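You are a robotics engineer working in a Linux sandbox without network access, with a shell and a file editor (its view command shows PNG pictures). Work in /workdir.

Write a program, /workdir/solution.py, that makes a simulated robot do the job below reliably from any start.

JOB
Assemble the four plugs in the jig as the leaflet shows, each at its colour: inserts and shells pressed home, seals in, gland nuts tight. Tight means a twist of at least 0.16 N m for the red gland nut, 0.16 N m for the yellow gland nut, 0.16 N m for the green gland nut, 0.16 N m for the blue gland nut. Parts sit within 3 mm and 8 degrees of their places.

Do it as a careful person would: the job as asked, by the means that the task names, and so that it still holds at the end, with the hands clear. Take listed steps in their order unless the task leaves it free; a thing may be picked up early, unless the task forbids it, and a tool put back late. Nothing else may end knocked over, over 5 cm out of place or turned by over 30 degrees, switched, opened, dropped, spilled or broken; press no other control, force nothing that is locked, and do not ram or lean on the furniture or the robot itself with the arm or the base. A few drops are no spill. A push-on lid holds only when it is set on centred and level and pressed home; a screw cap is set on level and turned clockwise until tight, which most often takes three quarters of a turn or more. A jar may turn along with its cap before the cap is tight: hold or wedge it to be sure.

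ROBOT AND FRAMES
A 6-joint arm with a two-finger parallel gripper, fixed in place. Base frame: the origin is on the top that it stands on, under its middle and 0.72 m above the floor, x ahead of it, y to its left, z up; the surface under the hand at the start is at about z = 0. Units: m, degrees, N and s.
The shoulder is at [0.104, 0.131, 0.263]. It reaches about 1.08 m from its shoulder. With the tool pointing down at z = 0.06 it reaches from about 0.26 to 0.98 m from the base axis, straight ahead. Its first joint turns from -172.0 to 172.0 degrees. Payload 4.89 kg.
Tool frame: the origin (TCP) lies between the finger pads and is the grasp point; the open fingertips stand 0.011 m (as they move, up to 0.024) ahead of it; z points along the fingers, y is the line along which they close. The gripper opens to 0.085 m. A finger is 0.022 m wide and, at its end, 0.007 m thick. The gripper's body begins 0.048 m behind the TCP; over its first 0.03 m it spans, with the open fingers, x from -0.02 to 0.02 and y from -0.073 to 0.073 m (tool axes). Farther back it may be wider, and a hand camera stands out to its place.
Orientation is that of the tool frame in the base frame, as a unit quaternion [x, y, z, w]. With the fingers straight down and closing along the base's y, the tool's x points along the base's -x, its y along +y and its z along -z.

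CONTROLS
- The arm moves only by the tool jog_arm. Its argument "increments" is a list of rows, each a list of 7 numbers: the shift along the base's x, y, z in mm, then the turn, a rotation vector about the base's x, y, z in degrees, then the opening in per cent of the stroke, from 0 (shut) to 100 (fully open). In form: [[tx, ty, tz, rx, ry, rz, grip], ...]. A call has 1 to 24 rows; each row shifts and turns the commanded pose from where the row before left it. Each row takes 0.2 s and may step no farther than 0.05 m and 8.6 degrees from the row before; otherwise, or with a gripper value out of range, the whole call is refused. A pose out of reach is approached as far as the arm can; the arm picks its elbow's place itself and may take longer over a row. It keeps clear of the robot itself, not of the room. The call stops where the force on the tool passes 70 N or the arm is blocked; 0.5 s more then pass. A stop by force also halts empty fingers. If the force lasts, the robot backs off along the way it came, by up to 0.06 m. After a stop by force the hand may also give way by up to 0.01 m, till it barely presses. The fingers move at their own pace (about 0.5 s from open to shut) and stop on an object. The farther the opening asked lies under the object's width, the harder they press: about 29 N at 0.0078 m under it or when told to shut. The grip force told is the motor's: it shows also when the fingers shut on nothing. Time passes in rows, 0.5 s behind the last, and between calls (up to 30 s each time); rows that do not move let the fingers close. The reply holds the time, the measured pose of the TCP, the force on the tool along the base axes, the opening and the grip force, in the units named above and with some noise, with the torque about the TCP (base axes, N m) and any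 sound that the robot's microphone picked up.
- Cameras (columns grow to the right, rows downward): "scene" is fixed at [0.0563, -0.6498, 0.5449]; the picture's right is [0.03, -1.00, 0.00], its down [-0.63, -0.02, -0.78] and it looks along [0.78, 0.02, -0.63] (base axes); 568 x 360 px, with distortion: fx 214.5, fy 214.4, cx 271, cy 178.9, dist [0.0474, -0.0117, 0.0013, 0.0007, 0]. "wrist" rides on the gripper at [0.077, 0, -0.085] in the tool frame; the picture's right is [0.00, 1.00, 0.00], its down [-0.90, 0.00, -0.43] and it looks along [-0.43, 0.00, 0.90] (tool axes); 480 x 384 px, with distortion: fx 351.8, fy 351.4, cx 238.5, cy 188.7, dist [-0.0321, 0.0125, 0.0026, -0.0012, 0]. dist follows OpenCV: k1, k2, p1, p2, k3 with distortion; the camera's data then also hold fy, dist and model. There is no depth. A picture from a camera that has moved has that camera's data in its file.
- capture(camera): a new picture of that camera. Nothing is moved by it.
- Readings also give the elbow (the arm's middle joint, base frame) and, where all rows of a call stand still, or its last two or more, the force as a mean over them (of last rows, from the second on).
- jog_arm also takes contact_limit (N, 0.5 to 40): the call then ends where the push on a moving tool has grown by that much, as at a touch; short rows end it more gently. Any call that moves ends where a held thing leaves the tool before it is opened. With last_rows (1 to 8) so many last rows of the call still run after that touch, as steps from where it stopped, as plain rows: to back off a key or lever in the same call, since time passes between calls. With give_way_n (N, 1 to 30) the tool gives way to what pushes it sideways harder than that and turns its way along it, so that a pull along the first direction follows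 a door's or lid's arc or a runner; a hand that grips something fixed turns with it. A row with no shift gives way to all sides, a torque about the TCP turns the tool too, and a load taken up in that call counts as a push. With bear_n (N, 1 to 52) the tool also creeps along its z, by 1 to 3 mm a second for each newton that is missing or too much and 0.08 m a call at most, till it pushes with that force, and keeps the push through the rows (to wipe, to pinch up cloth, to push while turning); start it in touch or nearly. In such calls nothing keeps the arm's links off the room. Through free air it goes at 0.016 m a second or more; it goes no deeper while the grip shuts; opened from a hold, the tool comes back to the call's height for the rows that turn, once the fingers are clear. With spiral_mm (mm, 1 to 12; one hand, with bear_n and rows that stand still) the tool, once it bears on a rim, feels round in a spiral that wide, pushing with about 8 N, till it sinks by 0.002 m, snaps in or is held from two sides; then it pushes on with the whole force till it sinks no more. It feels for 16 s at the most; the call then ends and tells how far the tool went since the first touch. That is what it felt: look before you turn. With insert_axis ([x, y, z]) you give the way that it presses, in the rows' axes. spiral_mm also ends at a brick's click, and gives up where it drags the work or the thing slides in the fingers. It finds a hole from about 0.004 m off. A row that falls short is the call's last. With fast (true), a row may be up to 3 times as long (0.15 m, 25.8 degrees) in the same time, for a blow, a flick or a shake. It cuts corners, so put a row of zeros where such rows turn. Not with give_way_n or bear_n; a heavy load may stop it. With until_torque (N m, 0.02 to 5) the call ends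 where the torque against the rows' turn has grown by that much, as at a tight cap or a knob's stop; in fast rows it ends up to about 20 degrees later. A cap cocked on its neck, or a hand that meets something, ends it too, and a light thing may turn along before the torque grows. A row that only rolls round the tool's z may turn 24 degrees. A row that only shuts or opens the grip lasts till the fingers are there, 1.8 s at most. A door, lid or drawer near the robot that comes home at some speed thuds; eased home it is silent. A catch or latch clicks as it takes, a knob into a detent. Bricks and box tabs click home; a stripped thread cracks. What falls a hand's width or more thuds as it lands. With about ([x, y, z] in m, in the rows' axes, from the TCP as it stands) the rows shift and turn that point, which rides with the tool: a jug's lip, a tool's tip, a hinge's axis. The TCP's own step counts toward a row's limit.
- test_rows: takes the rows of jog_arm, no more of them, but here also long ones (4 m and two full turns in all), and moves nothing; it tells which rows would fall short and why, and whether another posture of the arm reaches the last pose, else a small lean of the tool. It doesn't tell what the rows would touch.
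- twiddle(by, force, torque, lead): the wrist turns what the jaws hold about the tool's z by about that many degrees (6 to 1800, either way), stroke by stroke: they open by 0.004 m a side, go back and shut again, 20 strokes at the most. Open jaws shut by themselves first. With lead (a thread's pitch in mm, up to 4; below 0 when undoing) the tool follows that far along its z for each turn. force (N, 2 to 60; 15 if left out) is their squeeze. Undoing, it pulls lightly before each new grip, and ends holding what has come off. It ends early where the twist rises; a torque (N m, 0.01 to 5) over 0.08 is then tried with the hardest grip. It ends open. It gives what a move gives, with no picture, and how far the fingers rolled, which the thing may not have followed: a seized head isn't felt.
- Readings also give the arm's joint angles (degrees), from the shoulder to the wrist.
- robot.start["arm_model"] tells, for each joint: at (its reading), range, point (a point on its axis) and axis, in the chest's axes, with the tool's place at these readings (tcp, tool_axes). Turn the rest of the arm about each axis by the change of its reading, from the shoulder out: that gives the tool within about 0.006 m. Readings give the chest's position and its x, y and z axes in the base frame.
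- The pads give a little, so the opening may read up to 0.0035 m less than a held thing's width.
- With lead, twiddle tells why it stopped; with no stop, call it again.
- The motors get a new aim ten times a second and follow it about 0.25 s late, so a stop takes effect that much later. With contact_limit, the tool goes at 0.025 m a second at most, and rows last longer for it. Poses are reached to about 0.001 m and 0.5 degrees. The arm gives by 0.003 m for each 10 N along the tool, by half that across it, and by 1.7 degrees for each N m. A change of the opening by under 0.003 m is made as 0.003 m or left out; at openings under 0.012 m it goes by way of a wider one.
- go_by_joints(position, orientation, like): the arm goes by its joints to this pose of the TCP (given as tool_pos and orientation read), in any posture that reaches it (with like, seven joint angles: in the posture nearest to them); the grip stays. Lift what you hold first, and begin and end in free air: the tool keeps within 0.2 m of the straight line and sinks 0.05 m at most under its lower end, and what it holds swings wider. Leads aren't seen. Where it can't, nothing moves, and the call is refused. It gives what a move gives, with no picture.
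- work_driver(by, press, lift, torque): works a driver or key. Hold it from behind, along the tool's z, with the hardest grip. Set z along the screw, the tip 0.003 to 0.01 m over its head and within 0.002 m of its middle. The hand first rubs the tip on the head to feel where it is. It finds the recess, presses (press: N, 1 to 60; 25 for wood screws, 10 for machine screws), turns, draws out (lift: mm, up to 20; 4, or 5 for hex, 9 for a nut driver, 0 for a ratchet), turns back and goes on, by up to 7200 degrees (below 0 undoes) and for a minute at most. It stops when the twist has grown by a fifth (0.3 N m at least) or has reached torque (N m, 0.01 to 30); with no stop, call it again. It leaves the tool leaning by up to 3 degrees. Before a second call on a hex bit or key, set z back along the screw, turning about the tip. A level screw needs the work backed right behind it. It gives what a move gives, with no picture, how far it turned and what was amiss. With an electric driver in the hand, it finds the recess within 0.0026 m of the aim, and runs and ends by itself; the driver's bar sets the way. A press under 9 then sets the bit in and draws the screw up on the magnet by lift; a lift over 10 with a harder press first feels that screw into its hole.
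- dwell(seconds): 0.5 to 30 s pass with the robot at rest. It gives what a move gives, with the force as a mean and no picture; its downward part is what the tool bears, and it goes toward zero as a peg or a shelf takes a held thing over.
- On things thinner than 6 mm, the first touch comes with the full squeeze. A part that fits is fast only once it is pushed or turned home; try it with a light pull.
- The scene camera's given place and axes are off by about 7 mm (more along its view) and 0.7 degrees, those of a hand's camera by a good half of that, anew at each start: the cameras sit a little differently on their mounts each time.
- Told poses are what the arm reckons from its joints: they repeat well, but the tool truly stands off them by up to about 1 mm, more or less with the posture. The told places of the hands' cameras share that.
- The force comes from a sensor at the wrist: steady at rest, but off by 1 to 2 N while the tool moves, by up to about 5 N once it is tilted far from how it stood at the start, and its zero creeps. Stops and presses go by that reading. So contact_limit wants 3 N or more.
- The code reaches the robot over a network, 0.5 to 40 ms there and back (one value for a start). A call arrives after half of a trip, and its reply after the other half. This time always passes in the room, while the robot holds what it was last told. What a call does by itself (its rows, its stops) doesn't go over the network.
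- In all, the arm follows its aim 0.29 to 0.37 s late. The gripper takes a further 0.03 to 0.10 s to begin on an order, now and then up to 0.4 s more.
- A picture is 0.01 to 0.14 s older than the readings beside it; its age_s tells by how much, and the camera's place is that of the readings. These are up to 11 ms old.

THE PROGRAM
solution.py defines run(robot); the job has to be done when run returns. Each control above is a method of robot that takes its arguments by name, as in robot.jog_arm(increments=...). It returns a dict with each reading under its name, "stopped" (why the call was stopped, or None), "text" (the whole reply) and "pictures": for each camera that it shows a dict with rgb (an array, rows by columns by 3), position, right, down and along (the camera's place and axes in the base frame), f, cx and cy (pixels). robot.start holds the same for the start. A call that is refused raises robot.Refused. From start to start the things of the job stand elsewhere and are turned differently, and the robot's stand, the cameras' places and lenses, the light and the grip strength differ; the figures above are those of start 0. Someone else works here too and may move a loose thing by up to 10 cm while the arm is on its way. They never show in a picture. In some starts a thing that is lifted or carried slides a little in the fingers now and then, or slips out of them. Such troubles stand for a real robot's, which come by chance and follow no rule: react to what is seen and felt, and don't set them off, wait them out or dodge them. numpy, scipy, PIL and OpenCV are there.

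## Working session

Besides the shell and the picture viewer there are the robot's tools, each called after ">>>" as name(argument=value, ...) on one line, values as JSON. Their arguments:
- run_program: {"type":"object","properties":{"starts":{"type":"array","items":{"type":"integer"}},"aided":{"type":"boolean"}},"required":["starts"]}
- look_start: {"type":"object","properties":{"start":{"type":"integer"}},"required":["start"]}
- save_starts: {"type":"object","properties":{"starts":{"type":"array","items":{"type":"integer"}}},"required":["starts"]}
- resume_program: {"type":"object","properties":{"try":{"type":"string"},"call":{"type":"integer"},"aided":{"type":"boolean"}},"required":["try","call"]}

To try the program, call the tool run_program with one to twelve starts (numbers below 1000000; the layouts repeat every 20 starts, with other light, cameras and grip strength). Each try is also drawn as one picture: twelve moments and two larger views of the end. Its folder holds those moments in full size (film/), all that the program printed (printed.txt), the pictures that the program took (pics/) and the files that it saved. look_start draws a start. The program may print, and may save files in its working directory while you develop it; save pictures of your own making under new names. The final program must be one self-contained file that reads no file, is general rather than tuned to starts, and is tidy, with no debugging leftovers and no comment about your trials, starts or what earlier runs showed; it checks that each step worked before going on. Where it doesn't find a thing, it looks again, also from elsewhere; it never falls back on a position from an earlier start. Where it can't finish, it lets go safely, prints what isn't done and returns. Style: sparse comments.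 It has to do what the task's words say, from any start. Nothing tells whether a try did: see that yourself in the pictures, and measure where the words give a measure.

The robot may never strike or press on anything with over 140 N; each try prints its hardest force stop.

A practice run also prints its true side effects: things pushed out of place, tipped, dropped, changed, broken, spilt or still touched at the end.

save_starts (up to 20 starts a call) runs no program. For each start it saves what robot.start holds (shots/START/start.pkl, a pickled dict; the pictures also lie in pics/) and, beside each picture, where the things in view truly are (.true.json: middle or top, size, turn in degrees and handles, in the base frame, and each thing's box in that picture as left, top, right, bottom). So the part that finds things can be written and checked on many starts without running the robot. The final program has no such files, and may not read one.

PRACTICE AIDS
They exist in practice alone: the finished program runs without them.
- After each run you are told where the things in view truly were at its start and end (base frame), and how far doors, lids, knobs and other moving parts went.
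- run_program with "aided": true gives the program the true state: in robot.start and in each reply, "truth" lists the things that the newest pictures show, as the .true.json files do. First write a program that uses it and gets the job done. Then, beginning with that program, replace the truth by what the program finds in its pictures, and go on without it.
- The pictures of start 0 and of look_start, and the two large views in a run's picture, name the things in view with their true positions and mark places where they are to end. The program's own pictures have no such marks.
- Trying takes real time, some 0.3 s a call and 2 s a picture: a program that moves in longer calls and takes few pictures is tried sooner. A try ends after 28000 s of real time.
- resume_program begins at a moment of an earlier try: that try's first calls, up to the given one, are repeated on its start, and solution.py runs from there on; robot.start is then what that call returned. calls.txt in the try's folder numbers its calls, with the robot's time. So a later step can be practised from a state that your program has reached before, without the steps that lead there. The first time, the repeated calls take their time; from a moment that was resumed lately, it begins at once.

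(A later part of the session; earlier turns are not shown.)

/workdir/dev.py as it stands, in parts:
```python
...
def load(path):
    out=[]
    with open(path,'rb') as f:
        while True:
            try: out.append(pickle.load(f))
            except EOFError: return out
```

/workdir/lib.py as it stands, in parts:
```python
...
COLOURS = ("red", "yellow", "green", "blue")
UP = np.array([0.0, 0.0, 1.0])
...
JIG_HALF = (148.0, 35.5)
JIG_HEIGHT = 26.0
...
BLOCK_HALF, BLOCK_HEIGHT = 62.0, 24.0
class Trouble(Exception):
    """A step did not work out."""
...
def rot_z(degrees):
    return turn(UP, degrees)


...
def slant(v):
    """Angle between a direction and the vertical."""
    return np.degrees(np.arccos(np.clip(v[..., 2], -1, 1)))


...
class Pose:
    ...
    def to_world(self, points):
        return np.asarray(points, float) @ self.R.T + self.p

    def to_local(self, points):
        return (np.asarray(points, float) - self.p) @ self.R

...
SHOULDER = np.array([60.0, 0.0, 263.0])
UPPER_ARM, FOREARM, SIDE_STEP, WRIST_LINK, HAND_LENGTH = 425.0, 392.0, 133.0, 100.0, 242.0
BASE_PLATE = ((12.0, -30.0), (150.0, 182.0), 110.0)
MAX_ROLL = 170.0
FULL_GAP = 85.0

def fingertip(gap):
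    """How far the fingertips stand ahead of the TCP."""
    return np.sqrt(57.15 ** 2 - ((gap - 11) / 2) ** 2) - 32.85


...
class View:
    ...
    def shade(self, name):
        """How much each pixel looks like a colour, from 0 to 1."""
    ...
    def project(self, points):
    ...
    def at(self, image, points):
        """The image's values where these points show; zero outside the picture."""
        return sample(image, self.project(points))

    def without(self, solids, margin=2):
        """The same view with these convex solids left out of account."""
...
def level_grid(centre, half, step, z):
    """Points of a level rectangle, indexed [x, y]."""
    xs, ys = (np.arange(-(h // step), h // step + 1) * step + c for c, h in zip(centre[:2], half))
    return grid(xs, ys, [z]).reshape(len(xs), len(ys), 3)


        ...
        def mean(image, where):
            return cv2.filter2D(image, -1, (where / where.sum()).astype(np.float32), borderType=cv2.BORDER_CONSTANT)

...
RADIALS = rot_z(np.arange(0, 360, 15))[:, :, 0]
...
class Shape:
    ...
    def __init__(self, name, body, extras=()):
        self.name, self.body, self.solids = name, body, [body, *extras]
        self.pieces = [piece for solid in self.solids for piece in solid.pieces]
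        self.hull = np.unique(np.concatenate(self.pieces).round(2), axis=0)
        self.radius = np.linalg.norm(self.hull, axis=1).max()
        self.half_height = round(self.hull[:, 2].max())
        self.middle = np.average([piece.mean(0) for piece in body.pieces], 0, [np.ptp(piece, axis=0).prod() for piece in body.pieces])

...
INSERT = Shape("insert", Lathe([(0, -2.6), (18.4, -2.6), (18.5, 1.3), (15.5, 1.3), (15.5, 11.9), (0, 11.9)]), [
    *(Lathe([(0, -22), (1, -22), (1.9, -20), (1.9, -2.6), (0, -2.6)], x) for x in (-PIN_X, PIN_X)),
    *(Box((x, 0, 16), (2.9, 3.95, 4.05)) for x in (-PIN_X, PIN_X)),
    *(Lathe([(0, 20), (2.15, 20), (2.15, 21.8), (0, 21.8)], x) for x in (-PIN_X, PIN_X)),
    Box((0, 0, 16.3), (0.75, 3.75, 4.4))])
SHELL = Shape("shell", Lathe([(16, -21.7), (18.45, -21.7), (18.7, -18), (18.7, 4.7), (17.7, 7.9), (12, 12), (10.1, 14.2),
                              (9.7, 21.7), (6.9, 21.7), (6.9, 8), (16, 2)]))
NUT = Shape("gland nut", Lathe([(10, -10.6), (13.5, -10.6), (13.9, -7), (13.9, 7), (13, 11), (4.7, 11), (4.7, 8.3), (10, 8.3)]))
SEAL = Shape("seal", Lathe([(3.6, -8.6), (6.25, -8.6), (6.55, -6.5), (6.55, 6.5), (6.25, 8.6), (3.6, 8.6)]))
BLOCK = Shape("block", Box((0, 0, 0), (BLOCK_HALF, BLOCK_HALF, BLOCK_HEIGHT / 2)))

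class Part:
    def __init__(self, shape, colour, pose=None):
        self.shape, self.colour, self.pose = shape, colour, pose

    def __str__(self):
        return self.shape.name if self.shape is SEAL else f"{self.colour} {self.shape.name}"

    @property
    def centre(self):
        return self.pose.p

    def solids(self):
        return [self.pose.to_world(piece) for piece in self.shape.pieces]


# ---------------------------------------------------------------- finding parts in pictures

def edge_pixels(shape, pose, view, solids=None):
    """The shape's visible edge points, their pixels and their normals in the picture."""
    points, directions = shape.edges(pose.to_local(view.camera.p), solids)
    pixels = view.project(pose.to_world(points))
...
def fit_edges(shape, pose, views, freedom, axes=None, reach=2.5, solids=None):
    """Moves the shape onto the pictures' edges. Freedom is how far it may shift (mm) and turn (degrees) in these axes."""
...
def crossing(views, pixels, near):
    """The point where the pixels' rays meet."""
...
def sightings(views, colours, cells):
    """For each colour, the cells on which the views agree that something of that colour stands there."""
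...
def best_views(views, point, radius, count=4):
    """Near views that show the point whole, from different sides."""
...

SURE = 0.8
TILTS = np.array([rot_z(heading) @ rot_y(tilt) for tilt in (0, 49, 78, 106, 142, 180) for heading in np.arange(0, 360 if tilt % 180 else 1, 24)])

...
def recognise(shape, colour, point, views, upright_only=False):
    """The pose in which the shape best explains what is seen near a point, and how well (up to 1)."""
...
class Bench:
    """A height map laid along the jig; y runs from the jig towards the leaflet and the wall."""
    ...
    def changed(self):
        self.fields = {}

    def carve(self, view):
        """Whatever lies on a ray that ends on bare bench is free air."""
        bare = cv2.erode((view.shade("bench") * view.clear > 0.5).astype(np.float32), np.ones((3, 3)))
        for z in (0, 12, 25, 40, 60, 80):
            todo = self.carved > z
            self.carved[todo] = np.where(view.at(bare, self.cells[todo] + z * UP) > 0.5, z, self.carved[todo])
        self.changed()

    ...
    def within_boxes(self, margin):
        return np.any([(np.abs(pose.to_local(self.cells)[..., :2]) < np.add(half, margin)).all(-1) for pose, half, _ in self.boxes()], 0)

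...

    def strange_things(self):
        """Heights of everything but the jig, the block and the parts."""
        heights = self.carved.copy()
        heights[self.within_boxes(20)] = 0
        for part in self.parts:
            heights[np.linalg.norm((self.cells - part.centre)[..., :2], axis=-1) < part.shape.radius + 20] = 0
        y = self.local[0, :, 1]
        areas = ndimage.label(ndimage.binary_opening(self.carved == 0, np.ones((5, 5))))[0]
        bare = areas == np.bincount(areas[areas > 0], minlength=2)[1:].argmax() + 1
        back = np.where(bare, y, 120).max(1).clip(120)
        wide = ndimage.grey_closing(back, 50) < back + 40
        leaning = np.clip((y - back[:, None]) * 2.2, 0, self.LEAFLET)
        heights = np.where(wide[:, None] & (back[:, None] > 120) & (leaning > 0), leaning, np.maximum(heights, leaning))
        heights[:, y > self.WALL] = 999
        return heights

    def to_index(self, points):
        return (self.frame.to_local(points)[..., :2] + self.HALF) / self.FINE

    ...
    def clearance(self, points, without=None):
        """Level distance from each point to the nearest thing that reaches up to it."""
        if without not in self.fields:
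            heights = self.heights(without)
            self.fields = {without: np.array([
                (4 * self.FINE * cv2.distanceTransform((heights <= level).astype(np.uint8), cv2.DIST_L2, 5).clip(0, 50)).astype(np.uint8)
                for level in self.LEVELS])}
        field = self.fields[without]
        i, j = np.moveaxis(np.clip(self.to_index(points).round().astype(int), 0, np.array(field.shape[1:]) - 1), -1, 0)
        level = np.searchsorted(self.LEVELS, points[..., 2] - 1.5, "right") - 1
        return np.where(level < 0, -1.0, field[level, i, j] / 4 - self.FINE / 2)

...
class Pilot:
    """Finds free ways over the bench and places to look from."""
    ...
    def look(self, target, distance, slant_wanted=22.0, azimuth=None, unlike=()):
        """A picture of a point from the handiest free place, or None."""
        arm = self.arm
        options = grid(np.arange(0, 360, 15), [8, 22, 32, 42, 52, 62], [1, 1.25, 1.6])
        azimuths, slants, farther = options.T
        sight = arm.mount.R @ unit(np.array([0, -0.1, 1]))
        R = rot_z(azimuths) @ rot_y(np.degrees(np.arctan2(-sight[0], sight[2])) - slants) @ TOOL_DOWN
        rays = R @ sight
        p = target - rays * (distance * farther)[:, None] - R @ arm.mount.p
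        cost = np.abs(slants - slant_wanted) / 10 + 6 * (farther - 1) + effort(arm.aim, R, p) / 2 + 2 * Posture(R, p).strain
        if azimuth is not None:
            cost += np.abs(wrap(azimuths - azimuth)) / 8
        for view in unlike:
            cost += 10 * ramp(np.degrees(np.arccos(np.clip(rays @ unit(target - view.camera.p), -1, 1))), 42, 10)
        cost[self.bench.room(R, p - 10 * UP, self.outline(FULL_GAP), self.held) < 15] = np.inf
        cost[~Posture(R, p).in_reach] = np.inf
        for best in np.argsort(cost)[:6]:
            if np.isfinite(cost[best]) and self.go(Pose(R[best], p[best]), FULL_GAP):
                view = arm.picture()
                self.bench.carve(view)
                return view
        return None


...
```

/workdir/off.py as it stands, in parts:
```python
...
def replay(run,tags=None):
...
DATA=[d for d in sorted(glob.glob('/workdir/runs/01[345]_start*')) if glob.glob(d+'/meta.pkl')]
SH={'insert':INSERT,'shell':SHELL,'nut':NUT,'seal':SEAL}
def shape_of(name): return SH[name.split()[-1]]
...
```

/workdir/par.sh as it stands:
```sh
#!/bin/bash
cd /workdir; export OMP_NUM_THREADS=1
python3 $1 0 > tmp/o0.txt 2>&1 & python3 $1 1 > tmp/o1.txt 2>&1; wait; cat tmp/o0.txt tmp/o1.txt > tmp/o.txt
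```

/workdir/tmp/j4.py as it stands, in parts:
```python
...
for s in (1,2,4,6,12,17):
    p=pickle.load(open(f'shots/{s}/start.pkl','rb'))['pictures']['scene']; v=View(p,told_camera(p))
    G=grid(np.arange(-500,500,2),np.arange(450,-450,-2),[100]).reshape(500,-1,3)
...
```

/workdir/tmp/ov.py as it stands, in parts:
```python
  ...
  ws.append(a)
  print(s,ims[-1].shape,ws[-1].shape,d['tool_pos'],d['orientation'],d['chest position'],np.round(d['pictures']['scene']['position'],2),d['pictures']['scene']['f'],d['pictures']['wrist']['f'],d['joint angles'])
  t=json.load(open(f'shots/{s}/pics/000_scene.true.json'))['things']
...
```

View /workdir/tmp/a.png

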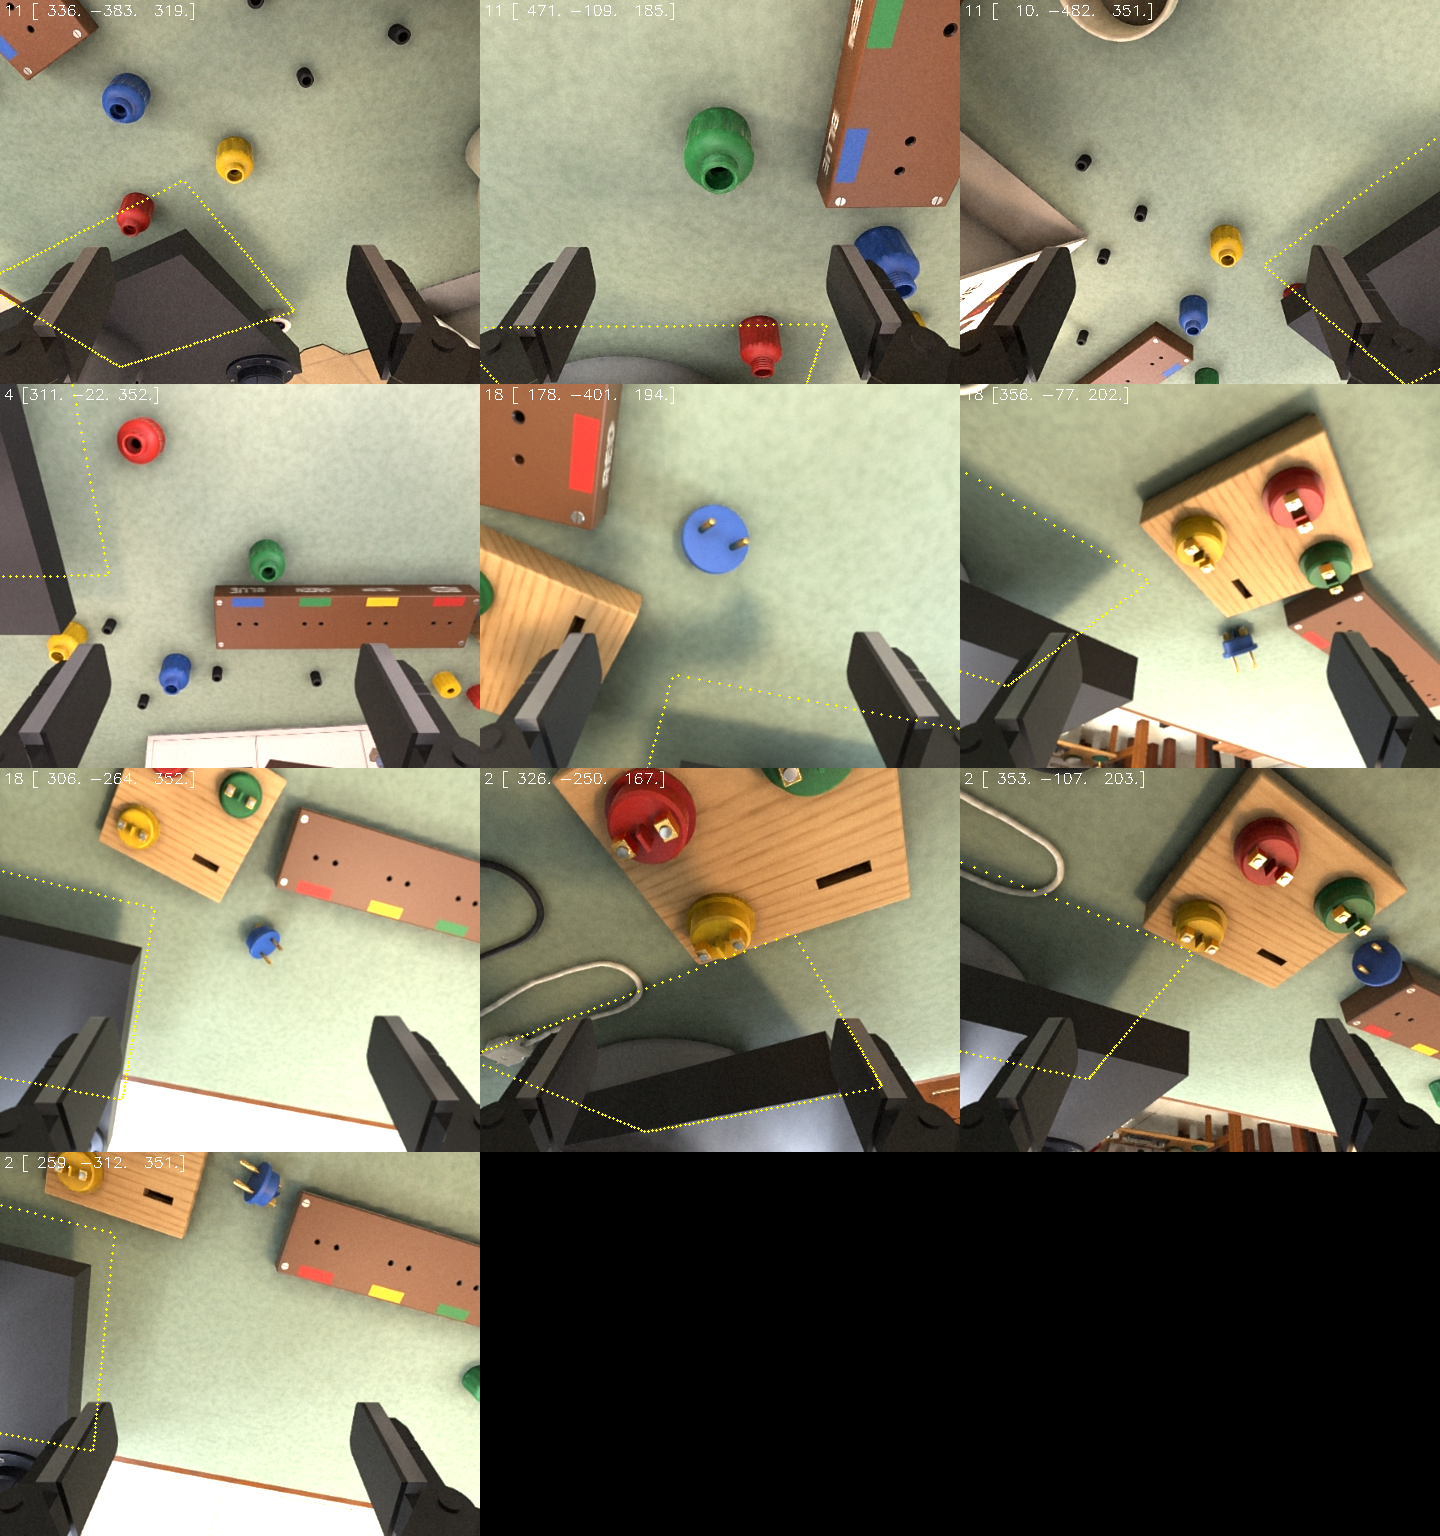

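```bash
cd /workdir; cat > tmp/p2.py <<'E'
import sys; sys.path.insert(0,'/workdir')
from off import *
def get(s,cam):
    d=[d for d in DATA if d.endswith('start%d'%s)][0]; meta,V=replay(d); return min(V,key=lambda v:np.linalg.norm(v.camera.p-cam))
V=[get(18,[356,-77,202]),get(18,[306,-264,352]),get(2,[353,-107,203]),get(2,[259,-312,351]),get(11,[336,-383,319]),get(4,[311,-22,352])]
bot=[(177,275),(141,180),(229,264),(90,115),(185,229),(77,229)]; top=[(173,316),(125,198),(229,307),(72,130),(160,253),(60,250)]
for px in (bot,top):
    p=np.zeros(3)
    for _ in range(5): p=crossing(V,np.array(px,float),p)
    print(p,[ (v.project(p)-q).round().tolist() for v,q in zip(V,px)])
import json
for s in (0,2,4,11,18):
    st=pickle.load(open(f'shots/{s}/start.pkl','rb')); print(s,st['arm_model'][0] if isinstance(st['arm_model'],list) else str(st['arm_model'])[:300], st.get('chest position'))
E
python3 tmp/p2.py
```

```text
[ 150.8 -215.6   69.5] [[-0.0, -0.0], [-0.0, -1.0], [1.0, 1.0], [1.0, -2.0], [0.0, -0.0], [-2.0, 0.0]]
[ 156.2 -211.3  106.8] [[-3.0, 3.0], [-0.0, -5.0], [-2.0, 3.0], [-6.0, -11.0], [13.0, 3.0], [2.0, -1.0]]
0 {'at': [-18.76, 15.84, 0.0, 99.66, 115.47, 90.01, -18.81], 'range': [[-170.0, 170.0], [-95.0, 112.0], [0.0, 0.0], [2.0, 164.0], [-66.0, 273.0], [-170.0, 170.0], [-175.0, 175.0]], 'point': [[0.06, 0.0, 0.0], [0.1044, 0.1307, 0.0], [0.1044, 0.1307, 0.0], [0.1721, -0.0307, 0.4089], [0.5071, -0.1445, 0. [-0.0, 0.0001, 0.263]
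2 {'at': [-67.38, -23.61, 0.0, 123.67, 100.04, 89.99, -67.38], 'range': [[-170.0, 170.0], [-95.0, 112.0], [0.0, 0.0], [2.0, 164.0], [-66.0, 273.0], [-170.0, 170.0], [-175.0, 175.0]], 'point': [[0.06, 0.0, 0.0], [0.1874, 0.0531, 0.0], [0.1874, 0.0531, 0.0], [0.001, 0.1598, 0.3895], [0.1494, -0.1965, 0. [-0.0, -0.0, 0.2626]
4 {'at': [-90.95, -3.35, 0.0, 110.86, 107.49, 89.99, -90.93], 'range': [[-170.0, 170.0], [-95.0, 112.0], [0.0, 0.0], [2.0, 164.0], [-66.0, 273.0], [-170.0, 170.0], [-175.0, 175.0]], 'point': [[0.06, 0.0, 0.0], [0.198, -0.0023, 0.0], [0.198, -0.0023, 0.0], [0.0674, 0.0247, 0.4243], [0.0612, -0.3491, 0. [-0.0001, 0.0001, 0.2629]
11 {'at': [-53.89, 14.49, 0.0, 92.12, 106.61, 90.0, -53.92], 'range': [[-170.0, 170.0], [-95.0, 112.0], [0.0, 0.0], [2.0, 164.0], [-66.0, 273.0], [-170.0, 170.0], [-175.0, 175.0]], 'point': [[0.06, 0.0, 0.0], [0.1715, 0.0813, 0.0], [0.1715, 0.0813, 0.0], [0.1283, -0.0818, 0.4115], [0.3497, -0.3853, 0.2 [-0.0, 0.0001, 0.263]
18 {'at': [-28.73, 12.98, 0.0, 101.19, 114.27, 90.01, -28.78], 'range': [[-170.0, 170.0], [-95.0, 112.0], [0.0, 0.0], [2.0, 164.0], [-66.0, 273.0], [-170.0, 170.0], [-175.0, 175.0]], 'point': [[0.06, 0.0, 0.0], [0.1263, 0.121, 0.0], [0.1263, 0.121, 0.0], [0.1471, -0.0397, 0.4142], [0.4607, -0.2116, 0.2 [-0.0, -0.0001, 0.263]
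```

```bash
cd /workdir; cat exp.py | head -70; tail -42 runs/012_start2/printed.txt | cut -c1-210
```

```text
from base import *
np.set_printoptions(precision=1,suppress=True,linewidth=160)
LOG=open('log.txt','w')
def say(*a): print(*a,file=LOG,flush=True)
def tip(w): return (24.3-57.15+np.sqrt(57.15**2-((w-11)/2)**2))/1000
class A2(Arm):
    def __init__(s,robot,grip=100):
        super().__init__(robot); s.cp=s.p.copy(); s.cR=s.R; s.grip=grip; s.log=[]
    def jog(s,rows,**k):
        p0=s.cp.copy()
        r=super().jog(rows,**k)
        for x in rows: s.cp=s.cp+np.array(x[:3])/1000; s.cR=Rot.from_rotvec(x[3:6],degrees=True)*s.cR
        if r['stopped'] or 'bear_n' in k: s.cp=s.p.copy(); s.cR=s.R
        return r
    def move(s,p,R=None,grip=None,step=0.04,**k):
        if grip is not None: s.grip=grip
        R=s.cR if R is None else R
        d=np.array(p)-s.cp; w=(R*s.cR.inv()).as_rotvec(degrees=True)
        n=int(max(1,np.ceil(np.linalg.norm(d)/step),np.ceil(np.linalg.norm(w)/8)))
        rows=[list(d*1000/n)+list(w/n)+[s.grip]]*n
        for i in range(0,n,24):
            r=s.jog(rows[i:i+24],**k)
            if r['stopped']: break
        return r
    def rel(s,dz,**k): return s.move(s.cp+[0,0,dz/1000],**k)
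    def hold(s,n=2,grip=None,**k):
        if grip is not None: s.grip=grip
        return s.jog([[0,0,0,0,0,0,s.grip]]*n,**k)
    def show(s,tag):
        r=s.last; std=('time','tool_pos','orientation','force','wrist_torque','opening','grasp_force','joint angles','elbow','joints allow','chest','mean force')
        ex=[l for l in r['text'].split('\n') if not l.startswith(std)]
        say(tag,s.p*1000,np.round((s.R*Rdown(0).inv()).as_rotvec(degrees=True),1),'F',r['force'],'T',r['wrist_torque'],'op',round(r['opening']*1000,1),r['grasp_force'],'|',' / '.join(ex)[:260])
    def pic(s,tag,names=()):
        r={**s.last,**s.r.capture(camera='wrist')}; r['tag']=tag; s.log.append(r); pickle.dump(s.log,open('log.pkl','wb'))
        cv2.imwrite(f'p{len(s.log):02d}_{tag}.png',r['pictures']['wrist']['rgb'][:,:,::-1])
        for t in r.get('truth',[]):
            if any(n in t['name'] for n in names) and 'box' in t: say('   truth',t['name'],t['centre'],t['yaw'],t['tilt'],t['foot_top_z'])
        return r
```

```bash
cd /workdir; grep -v truth runs/012_start2/log.txt | cut -c1-190 | awk 'NR<14 || NR%3==0' | head -50; echo; grep -v truth runs/007_start2/log.txt | cut -c1-230 | grep -i "snap\|stop\|touch" | head -14
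```

```text
start [ 209.3 -408.9  102.4] [0.3 0.2 0.2] F [0.4, 1.0, 6.1] T [0.09, 0.1, 0.02] op 27.7 39.8 | 
===== {}
sync [ 210.2 -409.1  139.9] [0.3 0.2 0.2] F [0.5, 0.0, -0.1] T [0.0, 0.09, 0.0] op 40.3 0.1 | 
[-87.6, 8.7, 0.0, 131.4, 139.8, 90.2, -87.9]
at [ 210.2 -409.1  102.1] [ 0.2 -0.1 80. ] F [0.4, -0.3, 0.4] T [0.05, 0.07, 0.02] op 40.3 0.0 | 
[-87.7, 14.3, 0.0, 133.2, 147.3, 90.1, -167.7]
grip [ 210.1 -409.1  102.2] [ 0.1  0.  80. ] F [0.3, -0.3, 0.5] T [0.06, 0.09, 0.01] op 28.0 19.6 | 
turn [ 209.8 -408.8  101.6] [  0.1   0.  -19.9] F [0.2, 0.3, 0.3] T [0.0, 0.07, 0.05] op 28.0 20.0 | 
turn [ 210.1 -408.7  100.9] [   0.     0.  -119.9] F [0.1, 0.1, 0.6] T [0.02, -0.01, 0.04] op 28.0 19.1 | 
turn [ 210.1 -408.9  100.4] [  0.1  -0.  140.2] F [0.6, -0.8, 0.6] T [0.08, 0.1, 0.04] op 28.0 19.8 | 
[-87.7, 14.5, 0.0, 133.4, 147.8, 90.0, 132.1]
open [ 210.2 -408.9  100.4] [  0.1  -0.  140.1] F [0.5, -0.4, 0.6] T [0.05, 0.09, 0.02] op 41.2 0.0 | 
[('pin insert', 0.029, -91.0, 0), ('plug shell', 0.053, 52.0, 0), ('gland nut', 0.081, -39.0, 0)]
sync [ 210.3 -408.7  139.7] [0. 0. 0.] F [0.7, -0.2, 0.4] T [0.03, 0.1, 0.01] op 41.2 0.0 | 
[-87.7, 14.4, 0.0, 133.4, 147.8, 90.0, -167.6]
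turn [ 210.1 -408.9   99.6] [  -0.1    0.3 -119.6] F [0.6, 2.7, 9.3] T [0.07, 0.1, 0.04] op 28.0 19.0 | 
open [ 210.1 -409.    98.9] [ -0.   -0.1 140.2] F [0.6, 0.0, 0.7] T [0.01, 0.08, 0.01] op 41.2 0.1 | 
sync [ 210.5 -409.1  140.4] [ 0.2 -0.2  0. ] F [0.6, -0.3, -0.4] T [0.05, 0.07, 0.01] op 41.2 0.0 | 
[-87.6, 14.7, 0.0, 133.2, 147.7, 90.1, -167.5]
turn [ 210.1 -408.5   98.2] [   0.    -0.1 -119.7] F [0.4, -0.7, 0.5] T [0.09, 0.08, 0.05] op 28.0 19.4 | 
open [ 210.2 -408.6   99.1] [ -0.    0.3 140.2] F [0.5, 0.1, 0.9] T [-0.01, 0.07, 0.01] op 41.2 0.0 | 
sync [ 210.4 -408.7  139.9] [-0.1  0.3 -0.1] F [0.1, -0.5, -0.1] T [0.08, 0.02, 0.01] op 41.2 0.1 | 
[-87.6, 14.8, 0.0, 133.5, 148.3, 90.2, -167.4]
turn [ 210.2 -408.8   96.9] [   0.    -0.1 -120.1] F [-0.3, 2.2, 9.1] T [0.09, 0.12, 0.04] op 28.0 18.9 | 
open [ 210.2 -408.9   94.9] [ -0.3   0.3 171.5] F [0.4, -0.5, 0.5] T [0.07, 0.05, 0.0] op 40.3 0.0 | 
sync [ 210.3 -408.9  139.9] [ 0.  -0.2  0.1] F [0.4, -0.2, -0.3] T [0.03, 0.04, 0.01] op 40.3 0.1 | 
[-87.8, 15.6, 0.0, 133.5, 148.8, 89.9, -167.7]
[-87.8, 16.1, 0.0, 133.8, 149.8, 89.8, -113.0]
===== {'bear_n': 10, 'give_way_n': 1.5}
at [ 210.2 -409.3   90.1] [ 0.1 -0.1 79.9] F [0.5, -0.4, 1.5] T [0.06, 0.06, 0.02] op 40.9 0.0 | 
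turn [ 210.1 -408.9   88.1] [ 0.  -0.1 48.9] F [0.2, -0.4, 0.7] T [0.07, 0.02, -0.1] op 28.0 21.1 | stopped in row 3: the torque grew by the amount asked; the commanded pose is now the measu
[('pin insert', 0.029, -91.0, 0), ('plug shell', 0.053, 52.0, 0), ('gland nut', 0.077, -165.0, 0)]

down [ 210.1 -408.8   54.9] [ 0.   0.1 -0.2] F [-0.1, 3.2, 16.2] T [0.12, 0.03, 0.0] op 30.8 40.2 | heard: snap
```

```bash
cd /workdir
python3 - <<'E'
s=open('src/15_hand.py').read()
s=s.replace("BASE_PLATE = ((12.0, -30.0), (150.0, 182.0), 110.0)\n","PLATE_CENTRE, PLATE_HALF = np.array([0.0, -30.0, 87.0]), np.array([153.0, 187.0, 19.0])\n")
open('src/15_hand.py','w').write(s)

s=open('src/50_bench.py').read()
a=s.index("    def carve"); b=s.index("    def strange_things")
s=s[:a]+'''    def carved_by(self, views, heights):
        """Whatever lies on a ray that ends on bare bench is free air."""
        heights = heights.copy()
        for view in views:
            bare = cv2.erode((view.shade("bench") * view.clear > 0.5).astype(np.float32), np.ones((3, 3)))
            for z in (0, 12, 25, 40, 60, 80):
                todo = heights > z
                heights[todo] = np.where(view.at(bare, self.cells[todo] + z * UP) > 0.5, z, heights[todo])
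        return heights

    def carve(self, views):
        self.carved = self.carved_by(views, self.carved)
        self.changed()

    def find_block(self, views):
        """Places the slotted block: a square that stands free on the bench."""
        solid = (self.carved_by(views, np.full(self.carved.shape, self.UNKNOWN)) > BLOCK_HEIGHT + 1).astype(np.float32)
        other = self.covered(self.boxes()[:1], 0) | (from_plate(self.cells) < 70)
        around = level_grid((0, 0), (120, 120), self.COARSE, 0)
        guesses = []
        for yaw in np.arange(0, 90, 3.0):
            outside = np.abs(around @ rot_z(yaw)).max(-1) - BLOCK_HALF
            inner, ring = (cv2.filter2D(image, -1, (where / where.sum()).astype(np.float32)) for image, where in (
                (np.where(other, 0.6, solid), outside < 0), (np.where(other, 0.6, 1 - solid), (outside > 0) & (outside < 15))))
            score = inner ** 3 * ring * (np.abs(self.local[..., :2]) < (480, 280)).all(-1)
            place = self.cells[np.unravel_index(score.argmax(), score.shape)]
            guesses.append((score.max(), Pose(self.frame.R @ rot_z(yaw), place + BLOCK_HEIGHT / 2 * UP)))
        score, pose = max(guesses, key=first)
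        views = best_views(views, pose.p, 70, 6)
        if score > 0.45 and views:
            self.block = fit_edges(BLOCK, pose, views, [6, 6, 0.2, 0, 0, 5], reach=4)
            self.changed()

    def boxes(self):
        return [(self.jig, JIG_HALF, JIG_HEIGHT)] + ([(self.block, (BLOCK_HALF, BLOCK_HALF), BLOCK_HEIGHT)] if self.block else [])

    def covered(self, boxes, margin):
        return np.any([(np.abs(pose.to_local(self.cells)[..., :2]) < np.add(half, margin)).all(-1) for pose, half, _ in boxes], 0)

    def in_the_open(self, points):
        """Which points lie on the bench, the jig or the block, rather than on the leaflet or the robot."""
        low = ndimage.uniform_filter(((self.carved < 25) | self.covered(self.boxes(), 0)).astype(np.float32), 13)
        return ndimage.map_coordinates(low, (self.to_index(points) * self.FINE / self.COARSE).T, order=0) > 0.3

    def placed_parts(self):
        return [part for part in self.parts if part.pose is not None]

'''+s[b:]
s=s.replace("self.within_boxes(20)","self.covered(self.boxes(), 20)")
s=s.replace("for part in self.parts:\n            heights[","for part in self.placed_parts():\n            heights[")
s=s.replace("for part in self.parts:\n            if part is not without","for part in self.placed_parts():\n            if part is not without")
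s=s.replace("return np.where(level < 0, -1.0, field[level, i, j] / 4 - self.FINE / 2)","return np.where(level < 0, -1.0, np.minimum(field[level, i, j] / 4 - self.FINE / 2, from_plate(points) - 1))")
s=s.replace('''            self.fields = {without: np.array([
                (4 * self.FINE * cv2.distanceTransform((heights <= level).astype(np.uint8), cv2.DIST_L2, 5).clip(0, 50)).astype(np.uint8)
                for level in self.LEVELS])}''','''            self.fields = {**dict(list(self.fields.items())[-1:]), without: np.array([
                (4 * self.FINE * cv2.distanceTransform((heights <= level).astype(np.uint8), cv2.DIST_L2, 5).clip(0, 50)).astype(np.uint8)
                for level in self.LEVELS])}''')
open('src/50_bench.py','w').write(s)

s=open('src/15_hand.py').read()
s=s.replace('''def fingertip(gap):''','''def from_plate(points):
    """Distance from the plate that carries the arm and overhangs the bench."""
    return np.linalg.norm(np.maximum(np.abs(points - PLATE_CENTRE) - PLATE_HALF, 0), axis=-1)


def fingertip(gap):''')
open('src/15_hand.py','w').write(s)

s=open('src/40_parts.py').read()
a=s.index("class Part:")
s=s[:a]+'''class Part:
    """A part; its pose is None while it is in the hand or not found."""

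    def __init__(self, shape, colour):
        self.shape, self.colour = shape, colour
        self.pose, self.station = None, None

    def __str__(self):
        return self.shape.name if self.shape is SEAL else f"{self.colour} {self.shape.name}"

    @property
    def centre(self):
        return self.pose.p

    def solids(self):
        return [self.pose.to_world(piece) for piece in self.shape.pieces]

    def hull(self):
        return self.pose.to_world(self.shape.hull)
'''
open('src/40_parts.py','w').write(s)
E
cat > src/70_stock.py <<'E'


# ---------------------------------------------------------------- keeping track of the parts

class Stock:
    """Finds the loose parts, and finds them again when they are no longer where they were."""
    NEAR_SPOTS = ((-170, -90), (-370, -70), (-370, 190), (-170, 210), (170, 190), (370, 170), (370, -70), (170, -130))
    FAR_SPOTS = ((0, -230), (-280, -220), (-500, 40), (-330, 320), (-270, 60), (0, 110), (270, 40), (330, 320), (520, 100), (330, -220))

    def __init__(self, pilot):
        self.pilot, self.bench = pilot, pilot.bench
        self.parts = [Part(shape, "black" if shape is SEAL else colour) for shape in (INSERT, SHELL, SEAL, NUT) for colour in COLOURS]
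        self.bench.parts = self.parts
        self.given_up = set()

    def missing(self):
        return [part for part in self.parts if part.pose is None and part not in self.given_up]

    def put(self, part, pose):
        part.pose = pose
        self.bench.changed()

    def masked(self, views, keep=None):
        hulls = [part.hull() for part in self.bench.placed_parts() if part is not keep]
        return [view.without(hulls, 1) for view in views]

    def survey(self, spots, views):
        for x, y in spots:
            target = self.bench.frame.to_world([x, y, 0]) - SHOULDER * [1, 1, 0]
            target = target * max(1, 300 / np.linalg.norm(target)) + SHOULDER * [1, 1, 0]
            view = self.pilot.look(target, 380, unlike=views[-1:])
            if view:
                views.append(view)

    def take(self, views=()):
        """Looks over the whole bench and places every loose part anew."""
        views = list(views)
        self.survey(self.NEAR_SPOTS, views)
        self.bench.find_block(views)
        for part in self.parts:
            if part.station is None:
                self.put(part, None)
        for spots in ((), self.FAR_SPOTS):
            if self.missing():
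                self.survey(spots, views)
                for colour, spot in self.identify(views)[:6]:
                    if any(part.colour == colour for part in self.missing()) and self.is_free(spot):
                        close = []
                        for slant_wanted in (22, 42, 32):
                            close += filter(None, [self.pilot.look(spot, 220, slant_wanted, unlike=close)])
                        self.identify(close, spot)

    def is_free(self, point):
        return all(np.linalg.norm(part.centre - point) > 0.5 * part.shape.radius + 6 for part in self.bench.placed_parts())

    def identify(self, views, near=None):
        """Gives poses to the missing parts that the views show; returns the spots that stay unexplained."""
        centre, half = ((0, 30), (600, 380)) if near is None else (self.bench.frame.to_local(near), (48, 48))
        cells = self.bench.frame.to_world(np.array([level_grid(centre, half, 4, z) for z in (9, 21, 35, 47)]))
        spots = []
        for colour, points in sightings(views, {part.colour for part in self.missing()}, cells).items():
            spots += [(colour, point) for point in points[self.bench.in_the_open(points) & (from_plate(points) > 20)][:30]]
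        doubtful = []
        for upright_only in (True, False):
            others, options, doubtful = self.masked(views), [], []
            for colour, spot in spots:
                for shape in {part.shape for part in self.missing() if part.colour == colour} if self.is_free(spot) else ():
                    options.append((*recognise(shape, colour, spot, others, upright_only), shape, colour, spot))
            for quality, pose, shape, colour, spot in sorted(options, key=first, reverse=True):
                wanted = [part for part in self.missing() if (part.shape, part.colour) == (shape, colour)]
                if wanted and quality > (LIKELY + 0.04 if upright_only else LIKELY) and self.is_free(pose.p):
                    self.put(wanted[0], pose)
                elif wanted and not any(other is spot for _, other in doubtful):
                    doubtful.append((colour, spot))
        return doubtful

    def is_gone(self, part, views):
        """Whether the views show something else where the part should be."""
        spots = part.pose.to_world(np.r_[RADIALS[::3], 0.5 * RADIALS[::3]] * 0.8 * part.shape.width / 2 + part.shape.middle)
        shares = [view.at(view.shade(part.colour), spots).mean() for view in views if view.at(view.clear, spots).min() > 0.99]
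        return len(shares) >= 2 and max(shares) < 0.25

    def locate(self, part):
        """Takes close looks at a part till its pose is sure; returns the views."""
        views, quality = [], 0
        for slant_wanted in (22, 35, 45, 30):
            views += filter(None, [self.pilot.look(part.centre, 190, slant_wanted, unlike=views)])
            if len(views) < 2:
                continue
            quality, pose = recognise(part.shape, part.colour, part.centre, self.masked(views, part))
            if quality > SURE - 0.03 * len(views) + 0.03 or self.is_gone(part, views):
                break
        if quality < LIKELY:
            self.put(part, None)
            raise Trouble(f"the {part} is not where it was")
        self.put(part, pose)
        for other in self.bench.placed_parts():
            if other.station is None and other is not part and self.is_gone(other, self.masked(views, other)):
                self.put(other, None)
        return views
E
python3 - <<'E'
s=open('/workdir/src/45_fit.py').read()
s=s.replace("SURE = 0.8\n","SURE, LIKELY = 0.8, 0.66\n")
open('/workdir/src/45_fit.py','w').write(s)
s=open('/workdir/src/40_parts.py').read()
s=s.replace("        self.half_height =","        self.width = 2 * self.hull[:, 0].max()\n        self.half_height =")
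open('/workdir/src/40_parts.py','w').write(s)
s=open('/workdir/src/60_arm.py').read()
s=s.replace("self.bench.carve(view)","self.bench.carve([view])")
open('/workdir/src/60_arm.py','w').write(s)
E
./build.sh; cat > tmp/s1.py <<'E'
import sys; sys.path.insert(0,'/workdir')
from off import *
import lib
Q=[]
rec=lib.recognise
def spy(shape,colour,point,views,up=False):
    r=rec(shape,colour,point,views,up); Q.append((r[0],shape,colour,r[1])); return r
lib.recognise=spy
for d in DATA[int(sys.argv[1])::2]:
    meta,V=replay(d,lambda r:r['tag'] in('jig','survey')); b=Bench(Pose(*meta['jig'])); b.carve(V); t0=time.time(); Q.clear()
    b.find_block(V); blk=b.block; b.block=None; b.find_block(V[7:]); be=b.block and np.linalg.norm(b.block.p-blk.p).round(1); b.block=blk
    st=Stock(Pilot(None,b)); left=st.identify(V); bad=[]; good=[]; wrong=[0]
    def truth(shape,colour,pose):
        ts=[t for t in meta['T'].values() if t['name'].split()[-1] in SH and shape_of(t['name']) is shape and (shape is SEAL or t['name'].startswith(colour))]
        t=min(ts,key=lambda t:np.linalg.norm(np.array(t['centre'])*1000-pose.p)); e=np.linalg.norm(np.array(t['centre'])*1000-pose.p)
        return e,abs(slant(pose.axis)-t['tilt'])
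    for q,sh,c,p in Q:
        if p is not None: e,a=truth(sh,c,p); (good if e<4 and a<12 else wrong).append(q)
    for p in st.parts:
        if p.pose is None: bad.append(str(p)+' MISSING'); continue
        e,a=truth(p.shape,p.colour,p.pose)
        if e>3 or a>8: bad.append(f'{p} {e:.1f} {a:.0f}')
    print(d[-7:],f'{time.time()-t0:.0f}s calls {len(Q)} block {be} good min {min(good):.2f} wrong max {max(wrong):.2f}',bad,len(left),flush=True)
E
./par.sh tmp/s1.py; cat tmp/o.txt | cut -c1-200
```

```text
_start0 27s calls 84 block 0.5 good min 0.72 wrong max 0.63 [] 0
start11 36s calls 82 block 0.2 good min 0.78 wrong max 0.62 ['yellow insert MISSING'] 2
start13 30s calls 83 block 0.0 good min 0.72 wrong max 0.66 [] 0
start15 30s calls 83 block 0.0 good min 0.72 wrong max 0.65 [] 0
_start5 25s calls 81 block 0.0 good min 0.75 wrong max 0.65 [] 0
_start9 34s calls 90 block 0.0 good min 0.81 wrong max 0.67 [] 0
start16 24s calls 85 block 0.0 good min 0.64 wrong max 0.66 ['green shell MISSING', 'red gland nut MISSING'] 4
start18 32s calls 80 block 0.0 good min 0.72 wrong max 0.68 [] 0
_start3 26s calls 78 block 0.0 good min 0.74 wrong max 0.67 [] 0
_start6 26s calls 81 block 0.0 good min 0.73 wrong max 0.65 [] 0
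_start1 41s calls 120 block 0.2 good min 0.76 wrong max 0.75 ['red shell MISSING', 'yellow shell 3.9 2', 'seal MISSING'] 30
start12 25s calls 81 block 0.0 good min 0.76 wrong max 0.63 [] 0
start14 25s calls 84 block 0.0 good min 0.76 wrong max 0.70 [] 0
start19 26s calls 81 block 0.0 good min 0.73 wrong max 0.67 [] 0
_start8 27s calls 80 block 0.2 good min 0.73 wrong max 0.68 [] 0
start10 23s calls 81 block 0.1 good min 0.77 wrong max 0.64 [] 0
start17 25s calls 87 block 0.0 good min 0.72 wrong max 0.66 ['green shell MISSING'] 3
_start2 30s calls 90 block 0.0 good min 0.65 wrong max 0.65 ['green gland nut MISSING'] 2
_start4 27s calls 83 block 0.6 good min 0.72 wrong max 0.71 ['red shell 3.8 2', 'yellow shell MISSING'] 2
_start7 26s calls 87 block 0.0 good min 0.71 wrong max 0.67 [] 0
```

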